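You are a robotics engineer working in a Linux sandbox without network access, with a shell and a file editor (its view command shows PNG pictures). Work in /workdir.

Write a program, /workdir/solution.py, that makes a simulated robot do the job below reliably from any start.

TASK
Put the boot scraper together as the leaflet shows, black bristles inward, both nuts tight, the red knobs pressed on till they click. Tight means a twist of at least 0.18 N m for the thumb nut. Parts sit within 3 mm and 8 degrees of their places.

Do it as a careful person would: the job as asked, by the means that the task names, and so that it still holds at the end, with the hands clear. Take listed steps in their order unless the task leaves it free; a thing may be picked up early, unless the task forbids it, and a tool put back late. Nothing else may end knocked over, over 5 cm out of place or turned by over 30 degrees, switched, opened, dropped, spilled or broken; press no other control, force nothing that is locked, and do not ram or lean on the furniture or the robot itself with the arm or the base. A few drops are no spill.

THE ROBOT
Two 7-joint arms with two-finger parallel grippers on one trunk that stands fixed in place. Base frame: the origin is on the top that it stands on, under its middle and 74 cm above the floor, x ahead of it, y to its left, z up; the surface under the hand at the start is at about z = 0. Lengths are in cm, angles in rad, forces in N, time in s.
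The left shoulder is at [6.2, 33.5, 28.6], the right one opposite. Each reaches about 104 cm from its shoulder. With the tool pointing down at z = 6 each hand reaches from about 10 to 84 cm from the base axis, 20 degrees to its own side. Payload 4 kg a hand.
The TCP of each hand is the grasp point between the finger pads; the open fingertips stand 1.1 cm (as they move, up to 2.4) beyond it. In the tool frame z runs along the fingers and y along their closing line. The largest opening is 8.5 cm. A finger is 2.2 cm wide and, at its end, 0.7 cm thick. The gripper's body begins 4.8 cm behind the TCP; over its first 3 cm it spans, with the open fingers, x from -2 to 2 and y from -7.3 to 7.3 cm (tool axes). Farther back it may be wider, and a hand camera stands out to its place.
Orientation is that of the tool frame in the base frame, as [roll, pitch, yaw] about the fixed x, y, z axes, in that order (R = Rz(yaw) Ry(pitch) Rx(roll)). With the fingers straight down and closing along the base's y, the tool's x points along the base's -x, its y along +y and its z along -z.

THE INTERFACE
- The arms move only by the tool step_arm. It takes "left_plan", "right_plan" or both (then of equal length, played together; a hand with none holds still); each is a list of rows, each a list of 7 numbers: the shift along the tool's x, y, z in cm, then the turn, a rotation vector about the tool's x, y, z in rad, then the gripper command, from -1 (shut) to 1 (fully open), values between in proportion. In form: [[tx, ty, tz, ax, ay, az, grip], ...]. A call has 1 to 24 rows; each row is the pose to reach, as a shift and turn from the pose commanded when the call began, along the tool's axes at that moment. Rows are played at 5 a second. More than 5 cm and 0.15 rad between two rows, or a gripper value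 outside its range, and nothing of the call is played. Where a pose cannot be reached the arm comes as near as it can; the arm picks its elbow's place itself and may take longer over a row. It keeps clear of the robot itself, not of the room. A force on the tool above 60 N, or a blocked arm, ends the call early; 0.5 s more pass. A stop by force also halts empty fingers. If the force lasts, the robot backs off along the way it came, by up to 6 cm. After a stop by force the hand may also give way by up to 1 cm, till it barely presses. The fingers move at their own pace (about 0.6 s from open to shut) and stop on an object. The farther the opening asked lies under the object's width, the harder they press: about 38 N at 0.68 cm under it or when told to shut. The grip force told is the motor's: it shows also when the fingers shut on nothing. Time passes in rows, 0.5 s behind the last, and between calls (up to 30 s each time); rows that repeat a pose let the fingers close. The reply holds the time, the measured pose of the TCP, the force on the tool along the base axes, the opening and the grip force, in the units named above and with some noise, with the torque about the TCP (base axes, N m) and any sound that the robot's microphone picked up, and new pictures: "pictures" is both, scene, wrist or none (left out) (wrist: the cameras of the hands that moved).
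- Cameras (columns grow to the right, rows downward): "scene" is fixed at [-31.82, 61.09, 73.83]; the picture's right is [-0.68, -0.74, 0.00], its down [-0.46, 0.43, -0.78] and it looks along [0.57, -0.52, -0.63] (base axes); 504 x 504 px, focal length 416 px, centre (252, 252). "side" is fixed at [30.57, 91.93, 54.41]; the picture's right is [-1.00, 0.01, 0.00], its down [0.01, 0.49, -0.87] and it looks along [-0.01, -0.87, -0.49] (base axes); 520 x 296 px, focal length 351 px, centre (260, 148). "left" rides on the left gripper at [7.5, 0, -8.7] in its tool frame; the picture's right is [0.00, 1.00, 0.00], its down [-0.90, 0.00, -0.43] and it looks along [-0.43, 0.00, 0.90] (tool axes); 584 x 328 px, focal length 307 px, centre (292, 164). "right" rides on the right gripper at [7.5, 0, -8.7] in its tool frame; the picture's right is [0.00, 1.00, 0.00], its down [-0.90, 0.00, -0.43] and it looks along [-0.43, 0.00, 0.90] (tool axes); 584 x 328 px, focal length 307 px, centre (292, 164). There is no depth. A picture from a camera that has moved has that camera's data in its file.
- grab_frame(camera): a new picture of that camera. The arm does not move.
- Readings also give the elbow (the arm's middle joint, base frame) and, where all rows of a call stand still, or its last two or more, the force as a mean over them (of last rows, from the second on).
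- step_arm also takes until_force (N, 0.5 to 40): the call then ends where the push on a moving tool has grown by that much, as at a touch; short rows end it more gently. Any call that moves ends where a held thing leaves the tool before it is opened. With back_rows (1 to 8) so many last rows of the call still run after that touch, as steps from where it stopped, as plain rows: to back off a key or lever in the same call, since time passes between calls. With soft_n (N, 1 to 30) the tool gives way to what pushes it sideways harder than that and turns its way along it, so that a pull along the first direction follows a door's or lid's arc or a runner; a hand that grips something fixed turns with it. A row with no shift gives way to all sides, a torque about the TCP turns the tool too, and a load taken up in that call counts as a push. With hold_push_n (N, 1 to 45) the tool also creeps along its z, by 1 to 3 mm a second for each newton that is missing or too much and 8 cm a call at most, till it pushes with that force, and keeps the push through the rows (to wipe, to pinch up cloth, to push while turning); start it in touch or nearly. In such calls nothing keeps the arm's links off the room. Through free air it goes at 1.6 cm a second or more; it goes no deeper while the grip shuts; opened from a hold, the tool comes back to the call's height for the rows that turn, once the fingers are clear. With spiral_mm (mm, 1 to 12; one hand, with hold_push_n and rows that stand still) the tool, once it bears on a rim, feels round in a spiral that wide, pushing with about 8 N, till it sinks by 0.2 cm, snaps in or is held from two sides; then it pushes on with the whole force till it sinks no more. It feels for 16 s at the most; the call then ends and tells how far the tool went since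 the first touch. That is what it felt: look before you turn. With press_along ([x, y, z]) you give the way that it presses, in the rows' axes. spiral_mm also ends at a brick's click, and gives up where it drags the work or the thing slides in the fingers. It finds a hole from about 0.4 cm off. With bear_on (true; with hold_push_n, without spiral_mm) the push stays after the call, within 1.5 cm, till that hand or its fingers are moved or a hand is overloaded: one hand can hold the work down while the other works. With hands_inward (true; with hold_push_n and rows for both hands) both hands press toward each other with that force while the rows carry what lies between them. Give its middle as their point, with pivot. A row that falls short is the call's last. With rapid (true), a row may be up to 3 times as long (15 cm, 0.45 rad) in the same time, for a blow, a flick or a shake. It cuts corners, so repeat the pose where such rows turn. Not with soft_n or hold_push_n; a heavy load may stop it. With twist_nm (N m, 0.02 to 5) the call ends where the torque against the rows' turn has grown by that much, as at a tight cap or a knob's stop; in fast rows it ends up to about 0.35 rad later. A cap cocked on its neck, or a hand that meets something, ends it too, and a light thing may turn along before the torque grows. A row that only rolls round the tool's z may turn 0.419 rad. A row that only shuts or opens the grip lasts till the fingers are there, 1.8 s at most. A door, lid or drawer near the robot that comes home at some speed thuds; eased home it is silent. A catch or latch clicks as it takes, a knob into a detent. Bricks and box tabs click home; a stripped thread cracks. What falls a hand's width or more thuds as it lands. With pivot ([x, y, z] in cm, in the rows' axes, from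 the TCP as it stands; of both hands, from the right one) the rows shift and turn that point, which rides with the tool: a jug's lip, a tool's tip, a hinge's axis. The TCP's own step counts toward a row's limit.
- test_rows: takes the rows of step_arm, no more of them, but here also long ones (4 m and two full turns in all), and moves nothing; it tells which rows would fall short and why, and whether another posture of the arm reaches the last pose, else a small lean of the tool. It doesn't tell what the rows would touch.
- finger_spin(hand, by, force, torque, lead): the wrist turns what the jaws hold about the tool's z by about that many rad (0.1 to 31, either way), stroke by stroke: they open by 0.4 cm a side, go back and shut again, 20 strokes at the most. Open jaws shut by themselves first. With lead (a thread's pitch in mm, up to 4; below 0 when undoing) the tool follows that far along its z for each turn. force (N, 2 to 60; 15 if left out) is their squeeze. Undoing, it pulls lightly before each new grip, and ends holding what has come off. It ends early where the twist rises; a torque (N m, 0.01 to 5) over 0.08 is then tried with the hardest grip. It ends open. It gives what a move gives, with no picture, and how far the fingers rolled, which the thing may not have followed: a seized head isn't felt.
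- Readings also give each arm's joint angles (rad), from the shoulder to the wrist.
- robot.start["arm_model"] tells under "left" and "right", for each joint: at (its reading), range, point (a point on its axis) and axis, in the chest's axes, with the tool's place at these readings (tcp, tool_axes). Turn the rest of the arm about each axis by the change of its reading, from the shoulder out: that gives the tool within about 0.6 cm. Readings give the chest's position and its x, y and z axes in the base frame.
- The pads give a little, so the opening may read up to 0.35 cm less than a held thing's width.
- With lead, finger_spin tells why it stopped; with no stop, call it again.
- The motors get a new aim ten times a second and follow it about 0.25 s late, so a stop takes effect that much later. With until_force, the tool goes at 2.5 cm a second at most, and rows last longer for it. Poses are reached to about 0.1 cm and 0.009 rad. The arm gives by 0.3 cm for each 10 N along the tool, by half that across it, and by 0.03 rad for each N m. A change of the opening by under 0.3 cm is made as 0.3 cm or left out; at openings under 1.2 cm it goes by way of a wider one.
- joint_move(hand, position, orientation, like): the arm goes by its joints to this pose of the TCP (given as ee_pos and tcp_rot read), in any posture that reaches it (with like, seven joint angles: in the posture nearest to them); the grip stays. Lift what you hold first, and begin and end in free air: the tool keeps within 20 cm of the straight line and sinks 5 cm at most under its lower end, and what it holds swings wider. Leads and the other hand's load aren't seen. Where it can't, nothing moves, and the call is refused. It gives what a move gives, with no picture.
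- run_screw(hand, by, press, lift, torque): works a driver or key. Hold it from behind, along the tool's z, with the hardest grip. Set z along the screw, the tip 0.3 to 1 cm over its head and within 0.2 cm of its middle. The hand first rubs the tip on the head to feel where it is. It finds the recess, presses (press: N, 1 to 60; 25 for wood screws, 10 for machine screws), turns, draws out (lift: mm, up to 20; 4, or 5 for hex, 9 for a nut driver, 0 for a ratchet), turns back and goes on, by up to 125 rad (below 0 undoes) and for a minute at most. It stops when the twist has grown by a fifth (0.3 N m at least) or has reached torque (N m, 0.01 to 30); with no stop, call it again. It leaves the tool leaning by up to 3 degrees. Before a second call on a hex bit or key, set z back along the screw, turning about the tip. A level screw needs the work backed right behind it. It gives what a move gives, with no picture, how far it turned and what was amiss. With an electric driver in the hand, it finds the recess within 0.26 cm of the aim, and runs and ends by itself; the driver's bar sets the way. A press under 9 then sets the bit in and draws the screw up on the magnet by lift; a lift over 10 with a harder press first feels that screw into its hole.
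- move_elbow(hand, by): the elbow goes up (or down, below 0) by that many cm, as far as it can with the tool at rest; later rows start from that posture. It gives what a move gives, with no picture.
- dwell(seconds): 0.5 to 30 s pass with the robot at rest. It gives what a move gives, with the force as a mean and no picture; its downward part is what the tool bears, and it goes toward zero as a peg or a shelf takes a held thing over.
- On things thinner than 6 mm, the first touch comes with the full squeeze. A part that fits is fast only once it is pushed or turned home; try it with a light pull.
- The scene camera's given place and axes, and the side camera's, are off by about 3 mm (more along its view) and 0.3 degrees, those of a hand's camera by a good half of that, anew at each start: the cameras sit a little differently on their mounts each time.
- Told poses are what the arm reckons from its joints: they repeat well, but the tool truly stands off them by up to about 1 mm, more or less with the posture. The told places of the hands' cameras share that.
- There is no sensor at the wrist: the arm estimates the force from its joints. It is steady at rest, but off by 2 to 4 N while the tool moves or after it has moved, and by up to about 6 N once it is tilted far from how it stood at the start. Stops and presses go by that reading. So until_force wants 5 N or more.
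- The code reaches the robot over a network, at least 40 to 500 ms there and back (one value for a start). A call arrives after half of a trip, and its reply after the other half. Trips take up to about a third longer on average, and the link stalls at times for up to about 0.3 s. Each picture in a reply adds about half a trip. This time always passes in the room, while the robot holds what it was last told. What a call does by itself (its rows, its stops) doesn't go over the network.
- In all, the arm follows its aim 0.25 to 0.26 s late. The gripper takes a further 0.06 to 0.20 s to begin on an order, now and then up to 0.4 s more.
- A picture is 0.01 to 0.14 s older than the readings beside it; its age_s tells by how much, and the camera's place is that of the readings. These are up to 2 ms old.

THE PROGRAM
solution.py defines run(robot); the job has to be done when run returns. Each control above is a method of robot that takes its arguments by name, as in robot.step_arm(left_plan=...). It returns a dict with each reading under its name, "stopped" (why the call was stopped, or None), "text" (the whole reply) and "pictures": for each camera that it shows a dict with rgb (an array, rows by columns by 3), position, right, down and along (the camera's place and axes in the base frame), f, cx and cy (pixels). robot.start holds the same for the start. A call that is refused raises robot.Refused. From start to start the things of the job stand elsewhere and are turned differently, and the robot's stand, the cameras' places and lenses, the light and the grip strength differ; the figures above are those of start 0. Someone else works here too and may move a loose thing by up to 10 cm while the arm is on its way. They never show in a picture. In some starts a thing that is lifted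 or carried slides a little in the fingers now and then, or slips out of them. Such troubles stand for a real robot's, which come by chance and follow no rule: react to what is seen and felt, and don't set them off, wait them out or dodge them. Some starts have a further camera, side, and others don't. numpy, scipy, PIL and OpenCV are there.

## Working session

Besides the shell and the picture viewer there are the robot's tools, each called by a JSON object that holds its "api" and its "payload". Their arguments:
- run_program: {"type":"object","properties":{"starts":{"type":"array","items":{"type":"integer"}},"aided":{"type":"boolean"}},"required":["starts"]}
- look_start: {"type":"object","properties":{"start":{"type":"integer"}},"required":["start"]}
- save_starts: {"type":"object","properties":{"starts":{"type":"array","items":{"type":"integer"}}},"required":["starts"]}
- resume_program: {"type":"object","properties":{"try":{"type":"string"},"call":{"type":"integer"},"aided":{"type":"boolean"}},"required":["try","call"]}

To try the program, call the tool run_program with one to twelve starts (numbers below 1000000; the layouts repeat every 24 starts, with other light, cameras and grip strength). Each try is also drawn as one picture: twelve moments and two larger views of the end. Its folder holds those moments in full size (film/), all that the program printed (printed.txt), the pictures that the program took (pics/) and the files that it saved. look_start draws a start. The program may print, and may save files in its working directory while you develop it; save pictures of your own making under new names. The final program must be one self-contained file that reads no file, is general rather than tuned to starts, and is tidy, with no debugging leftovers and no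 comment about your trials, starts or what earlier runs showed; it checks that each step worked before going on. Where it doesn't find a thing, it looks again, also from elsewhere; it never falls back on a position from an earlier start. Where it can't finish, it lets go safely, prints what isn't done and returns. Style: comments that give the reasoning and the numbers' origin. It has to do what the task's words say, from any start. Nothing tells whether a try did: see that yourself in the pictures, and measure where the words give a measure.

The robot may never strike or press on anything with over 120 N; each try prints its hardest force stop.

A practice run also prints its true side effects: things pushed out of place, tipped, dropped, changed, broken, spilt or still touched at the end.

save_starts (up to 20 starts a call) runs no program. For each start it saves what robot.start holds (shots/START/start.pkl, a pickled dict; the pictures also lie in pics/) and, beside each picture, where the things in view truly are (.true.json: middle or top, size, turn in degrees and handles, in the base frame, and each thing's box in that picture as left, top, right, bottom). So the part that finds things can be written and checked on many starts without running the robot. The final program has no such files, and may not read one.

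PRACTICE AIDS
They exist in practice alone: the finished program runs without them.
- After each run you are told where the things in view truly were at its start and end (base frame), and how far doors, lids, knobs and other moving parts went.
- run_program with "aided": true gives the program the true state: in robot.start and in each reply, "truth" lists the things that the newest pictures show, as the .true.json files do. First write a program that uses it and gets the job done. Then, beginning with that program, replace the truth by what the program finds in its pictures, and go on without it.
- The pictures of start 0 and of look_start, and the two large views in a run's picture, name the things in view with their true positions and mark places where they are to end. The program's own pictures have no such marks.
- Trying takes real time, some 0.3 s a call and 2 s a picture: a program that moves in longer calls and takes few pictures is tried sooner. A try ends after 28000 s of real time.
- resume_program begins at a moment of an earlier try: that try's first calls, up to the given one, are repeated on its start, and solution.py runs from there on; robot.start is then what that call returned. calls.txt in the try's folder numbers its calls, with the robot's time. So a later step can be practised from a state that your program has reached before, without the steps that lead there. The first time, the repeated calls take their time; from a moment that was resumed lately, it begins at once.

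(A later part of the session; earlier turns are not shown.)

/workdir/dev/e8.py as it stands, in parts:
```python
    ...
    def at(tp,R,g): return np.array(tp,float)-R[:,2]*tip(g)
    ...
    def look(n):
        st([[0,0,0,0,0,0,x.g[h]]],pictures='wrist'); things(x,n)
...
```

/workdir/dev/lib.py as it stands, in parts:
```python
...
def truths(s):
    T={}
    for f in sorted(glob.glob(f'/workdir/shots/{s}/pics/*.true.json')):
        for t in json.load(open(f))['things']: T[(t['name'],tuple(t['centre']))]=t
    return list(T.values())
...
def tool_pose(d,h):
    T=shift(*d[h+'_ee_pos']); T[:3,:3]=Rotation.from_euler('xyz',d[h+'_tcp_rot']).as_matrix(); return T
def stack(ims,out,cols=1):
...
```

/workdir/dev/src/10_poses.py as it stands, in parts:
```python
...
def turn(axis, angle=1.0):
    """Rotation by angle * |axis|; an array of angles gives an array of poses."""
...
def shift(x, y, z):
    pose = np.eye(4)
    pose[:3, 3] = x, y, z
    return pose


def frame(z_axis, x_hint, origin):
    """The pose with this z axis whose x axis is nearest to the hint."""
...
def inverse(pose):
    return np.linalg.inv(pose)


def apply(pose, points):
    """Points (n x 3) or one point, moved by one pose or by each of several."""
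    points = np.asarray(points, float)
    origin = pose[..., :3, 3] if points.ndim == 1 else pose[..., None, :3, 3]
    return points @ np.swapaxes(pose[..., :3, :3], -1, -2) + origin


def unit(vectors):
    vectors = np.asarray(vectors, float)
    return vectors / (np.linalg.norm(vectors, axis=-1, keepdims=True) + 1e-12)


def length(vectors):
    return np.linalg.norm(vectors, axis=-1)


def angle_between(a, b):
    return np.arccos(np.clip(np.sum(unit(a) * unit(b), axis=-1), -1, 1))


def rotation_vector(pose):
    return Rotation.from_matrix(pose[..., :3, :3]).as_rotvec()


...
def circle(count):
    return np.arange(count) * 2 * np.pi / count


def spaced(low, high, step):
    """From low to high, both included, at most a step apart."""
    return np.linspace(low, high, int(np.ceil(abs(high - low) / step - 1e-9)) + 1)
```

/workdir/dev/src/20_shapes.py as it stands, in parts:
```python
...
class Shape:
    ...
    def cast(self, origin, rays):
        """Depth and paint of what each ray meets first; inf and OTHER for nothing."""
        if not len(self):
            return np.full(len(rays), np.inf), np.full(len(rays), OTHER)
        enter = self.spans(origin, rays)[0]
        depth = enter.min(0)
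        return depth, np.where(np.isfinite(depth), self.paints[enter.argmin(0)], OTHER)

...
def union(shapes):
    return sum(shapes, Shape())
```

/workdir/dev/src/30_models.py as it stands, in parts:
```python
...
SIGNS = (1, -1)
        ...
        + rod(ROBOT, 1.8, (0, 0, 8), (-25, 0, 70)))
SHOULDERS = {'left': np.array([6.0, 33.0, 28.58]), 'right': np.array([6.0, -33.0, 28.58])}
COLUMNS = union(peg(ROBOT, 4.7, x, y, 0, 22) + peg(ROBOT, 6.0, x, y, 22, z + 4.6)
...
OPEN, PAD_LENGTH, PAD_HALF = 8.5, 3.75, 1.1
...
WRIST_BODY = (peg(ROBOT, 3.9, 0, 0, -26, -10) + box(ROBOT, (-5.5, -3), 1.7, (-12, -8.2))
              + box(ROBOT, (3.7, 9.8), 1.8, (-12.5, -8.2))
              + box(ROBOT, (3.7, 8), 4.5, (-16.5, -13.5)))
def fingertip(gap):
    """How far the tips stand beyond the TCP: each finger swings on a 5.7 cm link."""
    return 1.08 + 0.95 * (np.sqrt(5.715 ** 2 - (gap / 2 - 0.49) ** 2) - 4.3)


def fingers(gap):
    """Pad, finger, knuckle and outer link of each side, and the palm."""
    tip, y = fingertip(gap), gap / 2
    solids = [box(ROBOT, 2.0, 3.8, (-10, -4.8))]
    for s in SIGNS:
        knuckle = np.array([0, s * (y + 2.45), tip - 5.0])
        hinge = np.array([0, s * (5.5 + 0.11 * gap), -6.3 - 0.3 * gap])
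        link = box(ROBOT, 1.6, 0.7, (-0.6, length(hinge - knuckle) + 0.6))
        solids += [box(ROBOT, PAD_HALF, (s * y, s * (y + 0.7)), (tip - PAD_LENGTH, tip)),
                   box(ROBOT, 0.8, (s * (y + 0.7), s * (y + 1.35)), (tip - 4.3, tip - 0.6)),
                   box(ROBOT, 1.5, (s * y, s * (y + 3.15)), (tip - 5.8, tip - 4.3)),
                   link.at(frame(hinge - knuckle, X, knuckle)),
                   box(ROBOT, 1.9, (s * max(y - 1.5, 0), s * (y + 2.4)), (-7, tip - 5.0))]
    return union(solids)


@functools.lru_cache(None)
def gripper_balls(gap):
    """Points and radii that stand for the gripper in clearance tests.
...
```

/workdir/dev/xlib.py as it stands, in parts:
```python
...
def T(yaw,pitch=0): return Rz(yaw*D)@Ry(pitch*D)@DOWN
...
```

View /workdir/tmp/a.png

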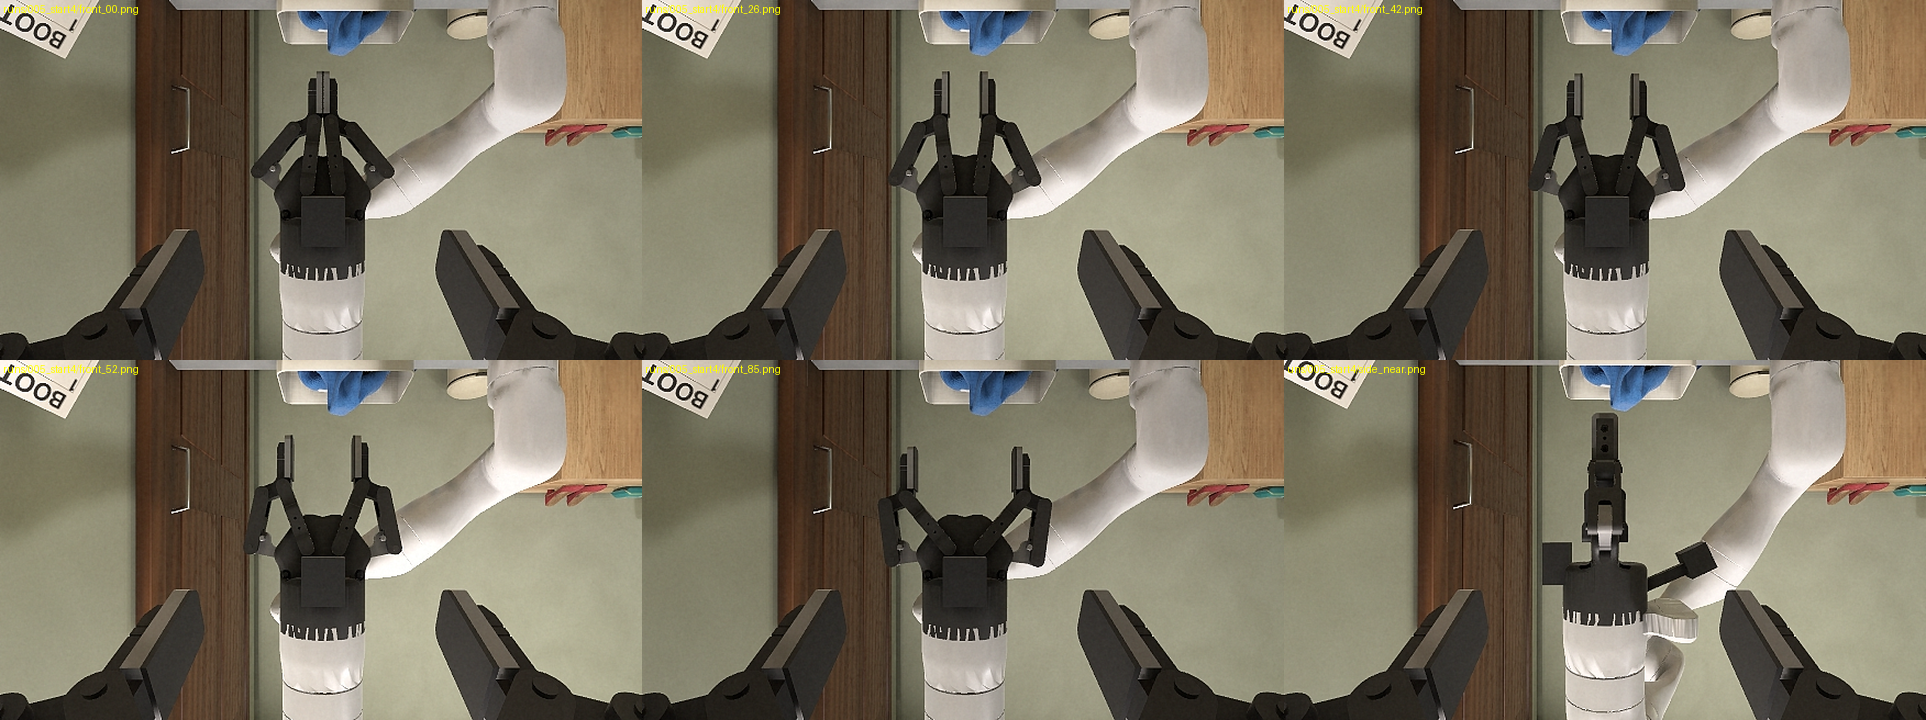

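```bash
cd /workdir/dev/src; python3 - <<'E'
s=open('30_models.py').read()
a=s.index("MAST = "); b=s.index("SHOULDERS =")
s=s[:a]+'''MAST = (peg(ROBOT, 4.7, 0, 0, 0, 5) + peg(ROBOT, 3.8, 0, 0, 5, 9)
        + box(ROBOT, (-12, 8.2), 2.7, (8.5, 12)) + rod(ROBOT, 1.8, (0, 0, 10), (-20, 0, 90)))
'''+s[b:]
a=s.index("def fingers(gap)"); b=s.index("@functools.lru_cache(None)\ndef gripper_balls")
s=s[:a]+'''def fingers(gap):
    """The palm and, for each side, pad, finger, knuckle, inner and outer link."""
    def link(half_width, start, end):
        start, end = np.r_[0, start], np.r_[0, end]
        return box(ROBOT, half_width, 0.65, (0, length(end - start))).at(frame(end - start, X, start))

    tip, y = fingertip(gap), gap / 2
    solids = [box(ROBOT, 2.0, 3.8, (-10, -6.5)), box(ROBOT, 1.5, 2.0, (-6.5, -4.8))]
    for s in SIGNS:
        solids += [box(ROBOT, PAD_HALF, (s * y, s * (y + 0.7)), (tip - PAD_LENGTH, tip)),
                   box(ROBOT, 0.8, (s * (y + 0.7), s * (y + 1.35)), (tip - 4.5, tip - 0.6)),
                   box(ROBOT, 1.4, (s * y, s * (y + 2.9)), (tip - 5.6, tip - 4.45)),
                   link(1.8, (s * (y + 0.7), tip - 4.7), (s * 1.3, -8.5)),
                   link(1.5, (s * (y + 2.4), tip - 4.9), (s * (5.75 + 0.09 * gap), -6.9 - 0.3 * gap))]
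    return union(solids)


'''+s[b:]
open('30_models.py','w').write(s)
E
cat > 40_arms.py <<'E'

# ------------------------------------------------------------------- arms
# Each arm is a shoulder, an elbow and a wrist joined by straight links. Lengths,
# ranges and the joints' senses are those of the robot's arm model.

UPPER_ARM, FOREARM, HAND = 42.08, 31.43, 30.95
JOINT_LOW = np.array([-3.054, -2.199, -3.054, 0.035, -3.054, -2.042, -3.054])
JOINT_HIGH = np.array([3.054, 2.199, 3.054, 2.531, 3.054, 2.042, 3.054])
JOINT_SENSE = {'left': np.array([-1, 1, 1, 1, 1, 1, 1]), 'right': np.array([1, 1, -1, 1, -1, 1, -1])}
SWIVELS = np.linspace(-1.2, 1.2, 13)  # the elbow's turn about the shoulder-wrist line; 0 is up
LINK_RADIUS, WRIST_RADIUS = 4.8, 5.5
ROW_SHIFT, ROW_TURN, ROWS = 4.0, 0.13, 24  # a little under the limits of step_arm


class Setback(Exception):
    """A step went wrong, and may be tried again after a new look."""


class Slipped(Setback):
    """The held part has left the fingers."""


def forward(side, posture):
    """Elbow, wrist and tool pose for joint angles (one set or several)."""
    q = np.moveaxis(np.asarray(posture) * JOINT_SENSE[side], -1, 0)
    upper = turn(Z, q[0]) @ turn(Y, q[1]) @ turn(Z, q[2])
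    fore = upper @ turn(Y, q[3])
    tool = fore @ turn(Z, q[4]) @ turn(Y, q[5]) @ turn(Z, q[6] + np.pi)
    elbow = SHOULDERS[side] + UPPER_ARM * upper[..., :3, 2]
    wrist = elbow + FOREARM * fore[..., :3, 2]
    tool[..., :3, 3] = wrist + HAND * tool[..., :3, 2]
    return elbow, wrist, tool


def ball_joint(matrix):
    """Both sets of z-y-z angles that give these rotations."""
    first = np.arctan2(matrix[..., 1, 2], matrix[..., 0, 2])
    bend = np.arccos(np.clip(matrix[..., 2, 2], -1, 1))
    last = np.arctan2(matrix[..., 2, 1], -matrix[..., 2, 0])
    return (np.stack([first, bend, last], -1),
            np.stack([first - np.copysign(np.pi, first), -bend, last - np.copysign(np.pi, last)], -1))


def postures(side, tools):
    """For each tool pose, all postures that reach it and how awkward each is.

    The awkwardness is in the planner's unit, seconds of travel worth avoiding it,
    and is infinite out of reach. Column k is the same family of postures for
    every pose, so it follows the arm along a short path.
    """
    reach = tools[:, :3, 3] - HAND * tools[:, :3, 2] - SHOULDERS[side]
    span, line = length(reach)[:, None, None], unit(reach)[:, None]
    cosine = (span ** 2 + UPPER_ARM ** 2 - FOREARM ** 2) / (2 * span * UPPER_ARM)
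    up = unit(Z - line * line[..., 2:])
    out = np.cos(SWIVELS)[:, None] * up + np.sin(SWIVELS)[:, None] * np.cross(line, up)
    upper = np.minimum(cosine, 1) * line + np.sqrt(np.maximum(1 - cosine ** 2, 0)) * out
    fore = unit(reach[:, None] - UPPER_ARM * upper)
    hinge = np.cross(out, line)
    upper_axes = np.stack([np.cross(hinge, upper), hinge, upper], -1)
    fore_axes = np.stack([np.cross(hinge, fore), hinge, fore], -1)
    wrist_axes = np.swapaxes(fore_axes, -1, -2) @ (tools[:, None, :3, :3] * [-1, -1, 1])
    bend = angle_between(upper, fore)[..., None]
    q = np.concatenate([np.concatenate([shoulder, bend, wrist], -1)
                        for shoulder in ball_joint(upper_axes) for wrist in ball_joint(wrist_axes)], 1)
    q *= JOINT_SENSE[side]
    room = np.minimum(q - JOINT_LOW, JOINT_HIGH - q)
    cost = (2 * np.tile(SWIVELS, 4) ** 2 + 12 * np.sum(np.maximum(0.45 - room, 0) ** 2, -1)
            + 0.3 * (q[..., 2] ** 2 + q[..., 4] ** 2))
    # The model is good to 0.6 cm, so stay 0.07 rad inside the ranges, and keep the elbow bent.
    return q, np.where((room.min(-1) > 0.07) & (q[..., 3] > 0.25), cost, np.inf)


def travel_time(start, end):
    """joint_move takes about 1.5 s and 1 s for each rad of its busiest joint."""
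    return 1.5 + np.abs(end - start).max(-1)


def along_line(start, end, count):
    """So many poses, evenly from one pose to another, both included."""
    part = np.linspace(0, 1, count)
    poses = start @ turn(rotation_vector(inverse(start) @ end), part)
    poses[:, :3, 3] = start[:3, 3] + part[:, None] * (end - start)[:3, 3]
    return poses


class Arm:
    """One arm: its last readings, its clearances and its moves."""

    def __init__(self, body, side):
        self.body, self.side = body, side
        self.opening = OPEN   # as commanded; `gap` is as measured
        self.load = None      # points on the held part, in the tool frame
        self.mount = np.eye(4)  # the hand camera's true place, seen from its told place
        self.rest = None      # the posture in which it waits for the other arm
        self.read(body.robot.start)

    def read(self, reply):
        self.tool = shift(*reply[self.side + '_ee_pos'])
        self.tool[:3, :3] = Rotation.from_euler('xyz', reply[self.side + '_tcp_rot']).as_matrix()
        self.posture = np.array(reply[self.side + '_joint angles'], float)
        self.force = np.array(reply[self.side + '_ft_force'], float)
        self.gap = float(np.clip(reply[self.side + '_finger_gap'], 0, OPEN))

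    @property
    def other(self):
        return next(arm for arm in self.body.arms if arm is not self)

    def shape(self, posture=None):
        """The arm as an obstacle, as it stands or in another posture."""
        elbow, wrist, tool = forward(self.side, self.posture if posture is None else posture)
        if posture is None:
            tool = self.tool
        joints = [SHOULDERS[self.side], elbow, wrist, apply(tool, -26 * Z)]
        links = [rod(ROBOT, WRIST_RADIUS, a - 4 * unit(b - a), b + 4 * unit(b - a))
                 for a, b in zip(joints, joints[1:])]
        return union(links) + (fingers(self.gap) + WRIST_BODY).at(tool)

    def link_clearance(self, path, obstacles):
        """The least gap between the links and the obstacles, in these postures."""
        elbow, wrist, _ = forward(self.side, path)
        # The first 15 cm of the upper arm are left out: they touch the arm's own column.
        points = ([SHOULDERS[self.side] + t * (elbow - SHOULDERS[self.side]) for t in spaced(0.4, 1, 0.1)]
                  + [elbow + t * (wrist - elbow) for t in spaced(0.15, 1, 0.13)])
        radii = np.r_[np.full(len(points) - 1, LINK_RADIUS), WRIST_RADIUS]
        return obstacles.clearance(np.stack(points, -2), radii)

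    def clearance(self, path, obstacles):
        """The least gap of links, gripper and load along a path of postures."""
        points, radii = gripper_balls(round(self.gap, 1))
        if self.load is not None:
            points, radii = np.r_[points, self.load], np.r_[radii, np.zeros(len(self.load))]
        tools = forward(self.side, path)[2]
        gaps = [obstacles.clearance(apply(tools[i:i + 4], points), radii) for i in range(0, len(tools), 4)]
        return min(self.link_clearance(path, obstacles), *gaps)

    def route(self, goal, obstacles, refused):
        """The quickest clear chain of joint moves to a posture, or None.

        Besides going straight, the arm may rise before it sets off, come down from
        above, or pass through its resting posture.
        """
        nodes = [self.posture, goal]
        for end in nodes[:2]:
            raised = np.array([shift(0, 0, rise) for rise in (5, 12, 22, 32)]) @ forward(self.side, end)[2]
            for options, costs in zip(*postures(self.side, raised)):
                costs = costs + 3 * travel_time(end, options)
                if np.isfinite(costs.min()):
                    nodes.append(options[costs.argmin()])
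        nodes += [] if self.rest is None else [self.rest]
        # An end may lie nearer to things than the 1.5 cm kept elsewhere.
        margins = [min(1.5, self.clearance(end[None], obstacles) - 0.2) for end in nodes[:2]]
        margins += [1.5] * (len(nodes) - 2)

        def is_clear(i, j):
            path = np.linspace(nodes[i], nodes[j], 3 + int(np.abs(nodes[j] - nodes[i]).max() / 0.04))
            places = forward(self.side, path)[2][:, :3, 3]
            straight = np.linspace(places[0], places[-1], 20)
            # joint_move refuses to stray 20 cm from the straight line or to sink 5 cm.
            return (length(places[:, None] - straight).min(1).max() < 18
                    and places[:, 2].min() > min(places[[0, -1], 2]) - 4
                    and not any(np.abs(path[[0, -1]] - ends).max() < 0.2 for ends in refused)
                    and self.clearance(path, obstacles) >= min(margins[i], margins[j]))

        queue, reached = [(0.0, [0])], set()
        while queue:
            time, chain = heapq.heappop(queue)
            last = chain[-1]
            if last in reached or (last != 0 and not is_clear(chain[-2], last)):
                continue
            if last == 1:
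                return [nodes[i] for i in chain[1:]]
            reached.add(last)
            for i in set(range(len(nodes))) - reached:
                heapq.heappush(queue, (time + travel_time(nodes[last], nodes[i]), chain + [i]))
        return None

    def travel(self, posture, obstacles):
        """Goes to a posture through free air."""
        refused = []
        while len(refused) < 5:
            chain = self.route(posture, obstacles, refused)
            if chain is None:
                break
            try:
                for step in chain:
                    tool = forward(self.side, step)[2]
                    reply = self.body.call(
                        'joint_move', hand=self.side, position=tool[:3, 3].tolist(), like=step.tolist(),
                        orientation=Rotation.from_matrix(tool[:3, :3]).as_euler('xyz').tolist())
                    self.check_load(reply)
                    if reply['stopped']:
                        raise Setback('the arm was stopped on its way: ' + reply['stopped'])
                return
            except self.body.robot.Refused:
                refused.append(np.array([self.posture, step]))
        raise Setback('no clear way for the %s arm' % self.side)

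    def check_load(self, reply):
        if self.load is not None and (self.gap < 0.15 or 'left' in (reply['stopped'] or '').split()[2:]):
            raise Slipped('the part slipped from the fingers')

    def rows(self, poses, openings=None):
        """Rows of step_arm for these tool poses."""
        steps = inverse(self.tool) @ np.array(poses)
        grips = np.broadcast_to(self.opening if openings is None else openings, len(steps))
        return np.c_[steps[:, :3, 3], rotation_vector(steps), grips / OPEN * 2 - 1].tolist()

    def play(self, rows, **options):
        """One call of step_arm; tells why it stopped, if it did."""
        reply = self.body.call('step_arm', **{self.side + '_plan': rows}, **options)
        self.check_load(reply)
        return reply['stopped']

    def line_to(self, goal, step=ROW_SHIFT):
        rows = max(length((goal - self.tool)[:3, 3]) / step,
                   length(rotation_vector(inverse(self.tool) @ goal)) / ROW_TURN)
        return along_line(self.tool, goal, int(rows) + 2)[1:]

    def slide(self, goal, step=ROW_SHIFT, **options):
        """Goes straight to a tool pose; tells why it stopped, if it did."""
        while True:
            poses = self.line_to(goal, step)
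            stopped = self.play(self.rows(poses[:ROWS]), **options)
            if stopped or len(poses) <= ROWS:
                return stopped
            if length((poses[ROWS - 1] - self.tool)[:3, 3]) > 2:
                raise Setback('the %s arm fell short' % self.side)

    def can_slide(self, *goals):
        reply = self.body.robot.test_rows(**{self.side + '_plan': self.rows(goals)})
        return 'fall short' not in reply['text']

    def open_to(self, opening):
        self.opening = float(np.clip(opening, 0, OPEN))
        self.play(self.rows([self.tool] * 2))


class Body:
    """The robot: both arms, kept up to date with every reply."""

    def __init__(self, robot):
        self.robot = robot
        self.reply = robot.start
        self.arms = [Arm(self, side) for side in SHOULDERS]

    def call(self, name, **arguments):
        self.reply = getattr(self.robot, name)(**arguments)
        for arm in self.arms:
            arm.read(self.reply)
        return self.reply

E
cd /workdir; cat > tmp/t1.py <<'E'
import sys,time; sys.path.insert(0,'/workdir/dev')
from lib import *
for s in range(0,24,4):
    d=start(s)
    for h in SHOULDERS:
        q=np.array(d[h+'_joint angles']); e,w,T=forward(h,q); T0=tool_pose(d,h)
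        Q,c=postures(h,T0[None]); i=np.abs(Q[0]-q).max(1).argmin()
        err=np.abs(forward(h,Q[0])[2]-T0).max()
        print(s,h,T[:3,3]-T0[:3,3],rotation_vector(inverse(T)@T0),e-d[h+'_elbow'],'ik',np.abs(Q[0,i]-q).max().round(2),c[0,i].round(2),c.min().round(2),err.round(5))
t=time.time(); postures('left',np.tile(T0,(1000,1,1))); print(time.time()-t)
t=time.time(); [postures('left',T0[None]) for i in range(100)]; print(time.time()-t)
E
python3 tmp/t1.py
```

```text
0 left [-0.896 -0.043  0.53 ] [ 0.002 -0.    -0.003] [-0.672 -0.62   0.259] ik 0.14 0.61 0.61 0.0
0 right [ 1.132 -0.22  -0.553] [ 0.001  0.001 -0.002] [ 0.936  0.402 -0.298] ik 0.1 1.25 1.05 0.0
4 left [ 0.765 -0.223 -0.263] [-0.002  0.001 -0.001] [ 0.347 -0.706 -0.128] ik 0.17 0.16 0.01 0.0
4 right [-1.254 -0.158  0.59 ] [-0.001 -0.     0.001] [-0.914  0.386  0.308] ik 0.04 1.18 0.78 0.0
8 left [-0.889 -0.151  0.512] [-0.001 -0.     0.001] [-0.437 -0.696  0.194] ik 0.14 0.51 0.13 0.0
8 right [ 0.166 -0.158 -0.006] [ 0.     0.001 -0.002] [-0.333  0.411  0.054] ik 0.01 0.0 0.0 0.0
12 left [0.088 0.058 0.017] [-0.     0.002 -0.   ] [-0.333 -0.408 -0.067] ik 0.01 0.09 0.09 0.0
12 right [-1.297 -0.006  0.432] [ 0.    -0.001  0.003] [-0.907  0.51   0.268] ik 0.11 1.26 0.48 0.0
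16 left [ 0.352 -0.075 -0.126] [0.    0.001 0.001] [-0.081 -0.552 -0.042] ik 0.06 0.13 0.0 0.0
16 right [-1.464 -0.361  0.341] [ 0.     0.    -0.001] [-1.154  0.215  0.157] ik 0.08 0.84 0.84 0.0
20 left [ 0.665 -0.027 -0.149] [-0.    -0.002 -0.001] [ 0.429 -0.623 -0.118] ik 0.18 0.27 0.27 0.0
20 right [ 1.012 -0.085 -0.513] [-0.001  0.    -0.   ] [ 0.78   0.563 -0.24 ] ik 0.12 0.58 0.48 0.0
0.02519845962524414
0.028065204620361328
```

```bash
cd /workdir/dev/src; python3 - <<'E'
s=open('40_arms.py').read()
s=s.replace('''        tools = forward(self.side, path)[2]
        gaps = [''','''        tools = self.tool_path(path)
        gaps = [''')
s=s.replace('''    def link_clearance(self''','''    def tool_path(self, path):
        """The tool's poses along a path; where it starts here, the model's error is faded out."""
        tools = forward(self.side, path)[2]
        if np.array_equal(path[0], self.posture):
            tools[:, :3, 3] += np.linspace(1, 0, len(path))[:, None] * (self.tool - tools[0])[:3, 3]
        return tools

    def link_clearance(self''')
s=s.replace("places = forward(self.side, path)[2][:, :3, 3]","places = self.tool_path(path)[:, :3, 3]")
s=s.replace("for rise in (5, 12, 22, 32)]) @ forward(self.side, end)[2]","for rise in (5, 12, 22, 32)]) @ self.tool_path(end[None])")
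s=s.replace("The model is good to 0.6 cm, so stay","The real links have small offsets, so stay")
open('40_arms.py','w').write(s)
E
cd /workdir; cat > dev/d1.py <<'E'
import pickle,time
TK={'sole brush':(SOLE_SHAPE,90,(0,0,2.2)),'clamp bar':(BAR_SHAPE,0,(0,.45,1.5)),'side brush':(SIDE_SHAPE,-90,(0,1.3,0)),'thumb nut':(NUT_SHAPE,0,(0,0,.8)),'red knob':(KNOB_SHAPE,0,(0,0,1.05))}
def true_pose(t):
    _,a,c=TK[t['name']]
    return shift(*t['centre'])@turn(Z,(t['yaw']+a)*DEG)@shift(*-np.array(c))
def run(robot):
    body=Body(robot); T=robot.start['truth']
    l=[t for t in T if 'leaflet' in t['name']][0]
    R=turn(Z,(l['yaw']+90)*DEG); c=np.array(l['centre'])-27.3*R[:3,0]; B=shift(c[0],c[1],0)@R
    things=[t for t in T if t['name'] in TK]
    fixed=(TABLE_TOP+BOARD+BASE+STATION).at(B)+MAST+COLUMNS+union(TK[t['name']][0].at(true_pose(t)) for t in things)
    for arm in body.arms:
        s=1 if arm.side=='left' else -1
        for az in np.arange(60,-31,-10)*DEG*s:
            tool=shift(*SHOULDERS[arm.side][:2],40)@turn(Z,az)@shift(32,0,0)@turn(X,np.pi)
            q,c=postures(arm.side,tool[None]); q=q[0,c[0].argmin()]
            if arm.clearance(q[None],fixed)>=3: arm.rest=q; break
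        print(arm.side,'rest',az,arm.rest)
    def park(arm):
        if np.abs(arm.posture-arm.rest).max()>0.4: arm.travel(arm.rest,fixed+arm.other.shape())
    n=[0]
    def look(target,dist,earlier,tag,oblique):
        t0=time.time()
        target=np.array(target,float); cams=[]; 
        for tilt in (0,15,30,45):
            for az in circle(12) if tilt else [0]:
                d=apply(turn(Z,az)@turn(Y,tilt*DEG),Z)
                for r in circle(12): cams.append(frame(-d,apply(turn(Z,r),X),target+d*dist)@turn(X,-6*DEG))
        cams=np.array(cams); tools=cams@inverse(CAMERA); dirs=unit(cams[:,:3,3]-target)
        wish=6*np.maximum(angle_between(tools[:,:3,2],-Z)-0.5,0)+4*np.abs(angle_between(dirs,Z)-oblique)
        for e in earlier: wish+=12*np.maximum(0.75-angle_between(dirs,e),0)
        opts=[]
        for arm in body.arms:
            q,c=postures(arm.side,tools); c=c+travel_time(arm.posture,q)+wish[:,None]+(0 if np.abs(arm.other.posture-arm.other.rest).max()<0.4 else 4)
            k=c.argmin(1)
            opts+=[(c[i,k[i]],arm.side,i,q[i,k[i]]) for i in range(len(k)) if np.isfinite(c[i,k[i]])]
        tries=0
        for c,side,i,q in sorted(opts,key=lambda o:o[:3]):
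            arm=[a for a in body.arms if a.side==side][0]; obs=fixed+arm.other.shape(arm.other.rest)
            hit=(MAST+COLUMNS+(BASE+STATION).at(B)).cast(cams[i,:3,3],target+Z*0.5-cams[i,:3,3][None])[0][0]
            if hit<0.9 or arm.clearance(q[None],obs)<2.5: continue
            t1=time.time(); ts=body.reply['time']; q0=arm.posture
            try:
                park(arm.other); ts=body.reply['time']; arm.travel(q,obs)
            except Setback as e:
                print('  setback',e); tries+=1
                if tries>3: return None
                continue
            print(tag,side,'cost %.1f plan %.1fs'%(c,t1-t0),'t=%.1f dt=%.1f dq=%.2f'%(body.reply['time'],body.reply['time']-ts,np.abs(q-q0).max()),'q err',np.round(arm.posture-q,2),'p err',np.round((arm.tool-tools[i])[:3,3],2))
            r=robot.grab_frame(camera=side); P=r['pictures'][side]; n[0]+=1
            pickle.dump({**P,'side':side,'truth':r.get('truth'),'all':things,'B':B,'target':target,'read':{k:v for k,v in body.reply.items() if k not in('pictures','truth')}},open('%02d_%s.pkl'%(n[0],tag),'wb'))
            return dirs[i]
    oc=body.call
    def call(name,**k):
        try: return oc(name,**k)
        except robot.Refused as e: print('  REFUSED',name,e); raise
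    body.call=call
    for arm in body.arms: park(arm)
    for y in (34,17,0,-17,-34):
        look(apply(B,[-4,y,2]),42,[],'survey',0.1)
    small=[t for t in things if t['name'] in('thumb nut','red knob')]
    small.sort(key=lambda t:-t['tilt'])
    for t in small[:2]:
        e=[]
        for k in range(3): e.append(look(t['centre'],21,[x for x in e if x is not None],t['name'].split()[1],0.5))
    for name in('side brush','clamp bar','sole brush'):
        t=max([t for t in things if t['name']==name],key=lambda t:t['tilt']); e=[]
        for k in range(2): e.append(look(t['centre'],25,[x for x in e if x is not None],name.split()[0],0.4))
    for arm in body.arms:
        for p,tilt in(((14,28,3),0),((14,-28,3),0),((10,-7,3),0),((90,0,3),0)):
            g=shift(*p)@turn(X,np.pi)
            print(arm.side,p,robot.test_rows(**{arm.side+'_plan':arm.rows([g])})['text'])
E
cat > dev/build.sh <<'E'
#!/bin/bash
cd /workdir; cat dev/src/*.py "$@" > solution.py; python3 -c "import ast;ast.parse(open('solution.py').read())" && wc -l solution.py
E
chmod +x dev/build.sh; dev/build.sh dev/d1.py
cat > dev/fake.py <<'E'
# kinematic stand-in for the robot, to catch errors offline
from lib import *
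class Fake:
    class Refused(Exception): pass
    def __init__(s,n):
        s.start=start(n); s.start['truth']=truths(n); s.s=dict(s.start); s.calls=0
    def _set(s,h,T,q,dt):
        s.s=dict(s.s); s.s[h+'_ee_pos']=T[:3,3].tolist(); s.s[h+'_tcp_rot']=Rotation.from_matrix(T[:3,:3]).as_euler('xyz').tolist(); s.s[h+'_joint angles']=list(q); s.s['time']+=dt; s.s['stopped']=None; s.calls+=1
        return s.s
    def joint_move(s,hand,position,orientation,like):
        q=np.array(like); return s._set(hand,forward(hand,q)[2],q,travel_time(np.array(s.s[hand+'_joint angles']),q))
    def step_arm(s,left_plan=None,right_plan=None,**k):
        for h,p in(('left',left_plan),('right',right_plan)):
            if not p: continue
            assert len(p)<=24
            P=np.vstack([np.zeros(7),p]); assert length(np.diff(P[:,:3],axis=0)).max()<=5.001
            T0=tool_pose(s.s,h); q=np.array(s.s[h+'_joint angles'])
            for r in p:
                T=T0@shift(*r[:3])@turn(r[3:6]); Q,c=postures(h,T[None]); c=c[0]+5*np.abs(Q[0]-q).max(1)
                if not np.isfinite(c.min()): print('   FAKE: out of reach')
                else: q=Q[0,c.argmin()]
            s._set(h,T,q,0.2*len(p)+0.6); s.s[h+'_finger_gap']=(p[-1][6]+1)/2*8.5
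        return s.s
    def test_rows(s,**k): return {'text':'every row is in reach'}
    def grab_frame(s,camera): return {'pictures':{camera:{}}}
E
mkdir -p tmp/w; cd tmp/w; cat > ../t1.py <<'E'
import sys,time; sys.path.insert(0,'/workdir/dev')
from fake import *
exec(open('/workdir/dev/d1.py').read())
for s in (0,1):
    t=time.time(); run(Fake(s)); print(time.time()-t)
E
python3 ../t1.py | cut -c1-90
```

```text
657 solution.py
left rest 1.0471975511965976 [-1.047  0.014  0.     1.548 -0.     1.58   0.   ]
right rest -1.0471975511965976 [-1.047  0.014 -0.     1.548  0.     1.58  -0.   ]
survey left cost 2.5 plan 0.1s t=10.2 dt=1.8 dq=0.33 q err [0. 0. 0. 0. 0. 0. 0.] p err [0
survey left cost 2.5 plan 0.0s t=12.0 dt=1.8 dq=0.30 q err [0. 0. 0. 0. 0. 0. 0.] p err [0
survey left cost 2.5 plan 0.1s t=14.0 dt=2.0 dq=0.47 q err [0. 0. 0. 0. 0. 0. 0.] p err [ 
survey left cost 2.6 plan 0.1s t=16.2 dt=2.2 dq=0.69 q err [0. 0. 0. 0. 0. 0. 0.] p err [ 
survey left cost 2.4 plan 0.1s t=18.1 dt=2.0 dq=0.47 q err [0. 0. 0. 0. 0. 0. 0.] p err [-
nut left cost 1.9 plan 0.0s t=19.9 dt=1.8 dq=0.29 q err [0. 0. 0. 0. 0. 0. 0.] p err [-0. 
nut left cost 2.4 plan 0.1s t=21.9 dt=2.0 dq=0.49 q err [0. 0. 0. 0. 0. 0. 0.] p err [-0. 
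nut left cost 3.4 plan 0.1s t=26.5 dt=4.6 dq=1.18 q err [0. 0. 0. 0. 0. 0. 0.] p err [ 0. 
knob left cost 2.2 plan 0.0s t=28.5 dt=2.0 dq=0.47 q err [0. 0. 0. 0. 0. 0. 0.] p err [ 0.
knob left cost 2.7 plan 0.1s t=31.0 dt=2.6 dq=1.05 q err [0. 0. 0. 0. 0. 0. 0.] p err [ 0.
knob left cost 5.7 plan 0.1s t=33.7 dt=2.7 dq=1.15 q err [0. 0. 0. 0. 0. 0. 0.] p err [-0.
side left cost 2.3 plan 0.1s t=35.4 dt=1.8 dq=0.27 q err [0. 0. 0. 0. 0. 0. 0.] p err [-0.
side left cost 2.9 plan 0.1s t=37.5 dt=2.1 dq=0.55 q err [0. 0. 0. 0. 0. 0. 0.] p err [ 0.
clamp left cost 2.6 plan 0.1s t=39.4 dt=1.9 dq=0.44 q err [0. 0. 0. 0. 0. 0. 0.] p err [ 0
clamp left cost 3.0 plan 0.1s t=41.4 dt=1.9 dq=0.44 q err [0. 0. 0. 0. 0. 0. 0.] p err [ 0
sole left cost 4.0 plan 0.1s t=43.4 dt=2.0 dq=0.50 q err [0. 0. 0. 0. 0. 0. 0.] p err [ 0.
sole left cost 4.7 plan 0.1s t=46.3 dt=2.9 dq=1.40 q err [0. 0. 0. 0. 0. 0. 0.] p err [ 0.
left (14, 28, 3) every row is in reach
left (14, -28, 3) every row is in reach
left (10, -7, 3) every row is in reach
left (90, 0, 3) every row is in reach
right (14, 28, 3) every row is in reach
right (14, -28, 3) every row is in reach
right (10, -7, 3) every row is in reach
right (90, 0, 3) every row is in reach
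1.2944145202636719
left rest 1.0471975511965976 [-1.047  0.014  0.     1.548 -0.     1.58   0.   ]
right rest 0.17453292519943295 [ 0.175  0.014  0.     1.548  0.     1.58  -0.   ]
survey right cost 3.0 plan 0.1s t=10.3 dt=2.2 dq=0.73 q err [0. 0. 0. 0. 0. 0. 0.] p err [
survey right cost 2.2 plan 0.1s t=12.1 dt=1.8 dq=0.31 q err [0. 0. 0. 0. 0. 0. 0.] p err [
survey right cost 2.4 plan 0.1s t=13.9 dt=1.8 dq=0.25 q err [0. 0. 0. 0. 0. 0. 0.] p err [
survey right cost 2.5 plan 0.1s t=15.8 dt=1.9 dq=0.39 q err [0. 0. 0. 0. 0. 0. 0.] p err [
survey right cost 2.5 plan 0.1s t=17.6 dt=1.8 dq=0.35 q err [0. 0. 0. 0. 0. 0. 0.] p err [
nut right cost 2.1 plan 0.1s t=19.6 dt=2.0 dq=0.48 q err [0. 0. 0. 0. 0. 0. 0.] p err [-0.
nut right cost 2.5 plan 0.0s t=22.0 dt=2.4 dq=0.88 q err [0. 0. 0. 0. 0. 0. 0.] p err [ 0.
nut right cost 3.5 plan 0.0s t=24.5 dt=2.5 dq=1.01 q err [0. 0. 0. 0. 0. 0. 0.] p err [ 0.
knob right cost 2.2 plan 0.1s t=26.6 dt=2.1 dq=0.58 q err [0. 0. 0. 0. 0. 0. 0.] p err [ 0
knob right cost 2.3 plan 0.0s t=28.8 dt=2.2 dq=0.67 q err [0. 0. 0. 0. 0. 0. 0.] p err [ 0
knob right cost 3.5 plan 0.1s t=31.6 dt=2.8 dq=1.33 q err [0. 0. 0. 0. 0. 0. 0.] p err [ 0
side right cost 2.8 plan 0.1s t=33.8 dt=2.2 dq=0.68 q err [0. 0. 0. 0. 0. 0. 0.] p err [ 0
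side right cost 4.2 plan 0.1s t=36.2 dt=2.5 dq=0.96 q err [0. 0. 0. 0. 0. 0. 0.] p err [ 0
clamp right cost 3.1 plan 0.1s t=40.5 dt=4.3 dq=1.06 q err [0. 0. 0. 0. 0. 0. 0.] p err [-
clamp right cost 3.0 plan 0.1s t=42.9 dt=2.4 dq=0.88 q err [0. 0. 0. 0. 0. 0. 0.] p err [-
sole right cost 2.4 plan 0.1s t=44.7 dt=1.8 dq=0.30 q err [0. 0. 0. 0. 0. 0. 0.] p err [-0
sole right cost 2.9 plan 0.1s t=47.1 dt=2.4 dq=0.94 q err [0. 0. 0. 0. 0. 0. 0.] p err [ 0
left (14, 28, 3) every row is in reach
left (14, -28, 3) every row is in reach
left (10, -7, 3) every row is in reach
left (90, 0, 3) every row is in reach
right (14, 28, 3) every row is in reach
right (14, -28, 3) every row is in reach
right (10, -7, 3) every row is in reach
right (90, 0, 3) every row is in reach
1.2570228576660156
```

```bash
cd /workdir; sed -i 's/<0.4 else 4)$/<0.4 else 3)+0.12*length(target-SHOULDERS[arm.side])/' dev/d1.py; dev/build.sh dev/d1.py
```

```text
657 solution.py
```

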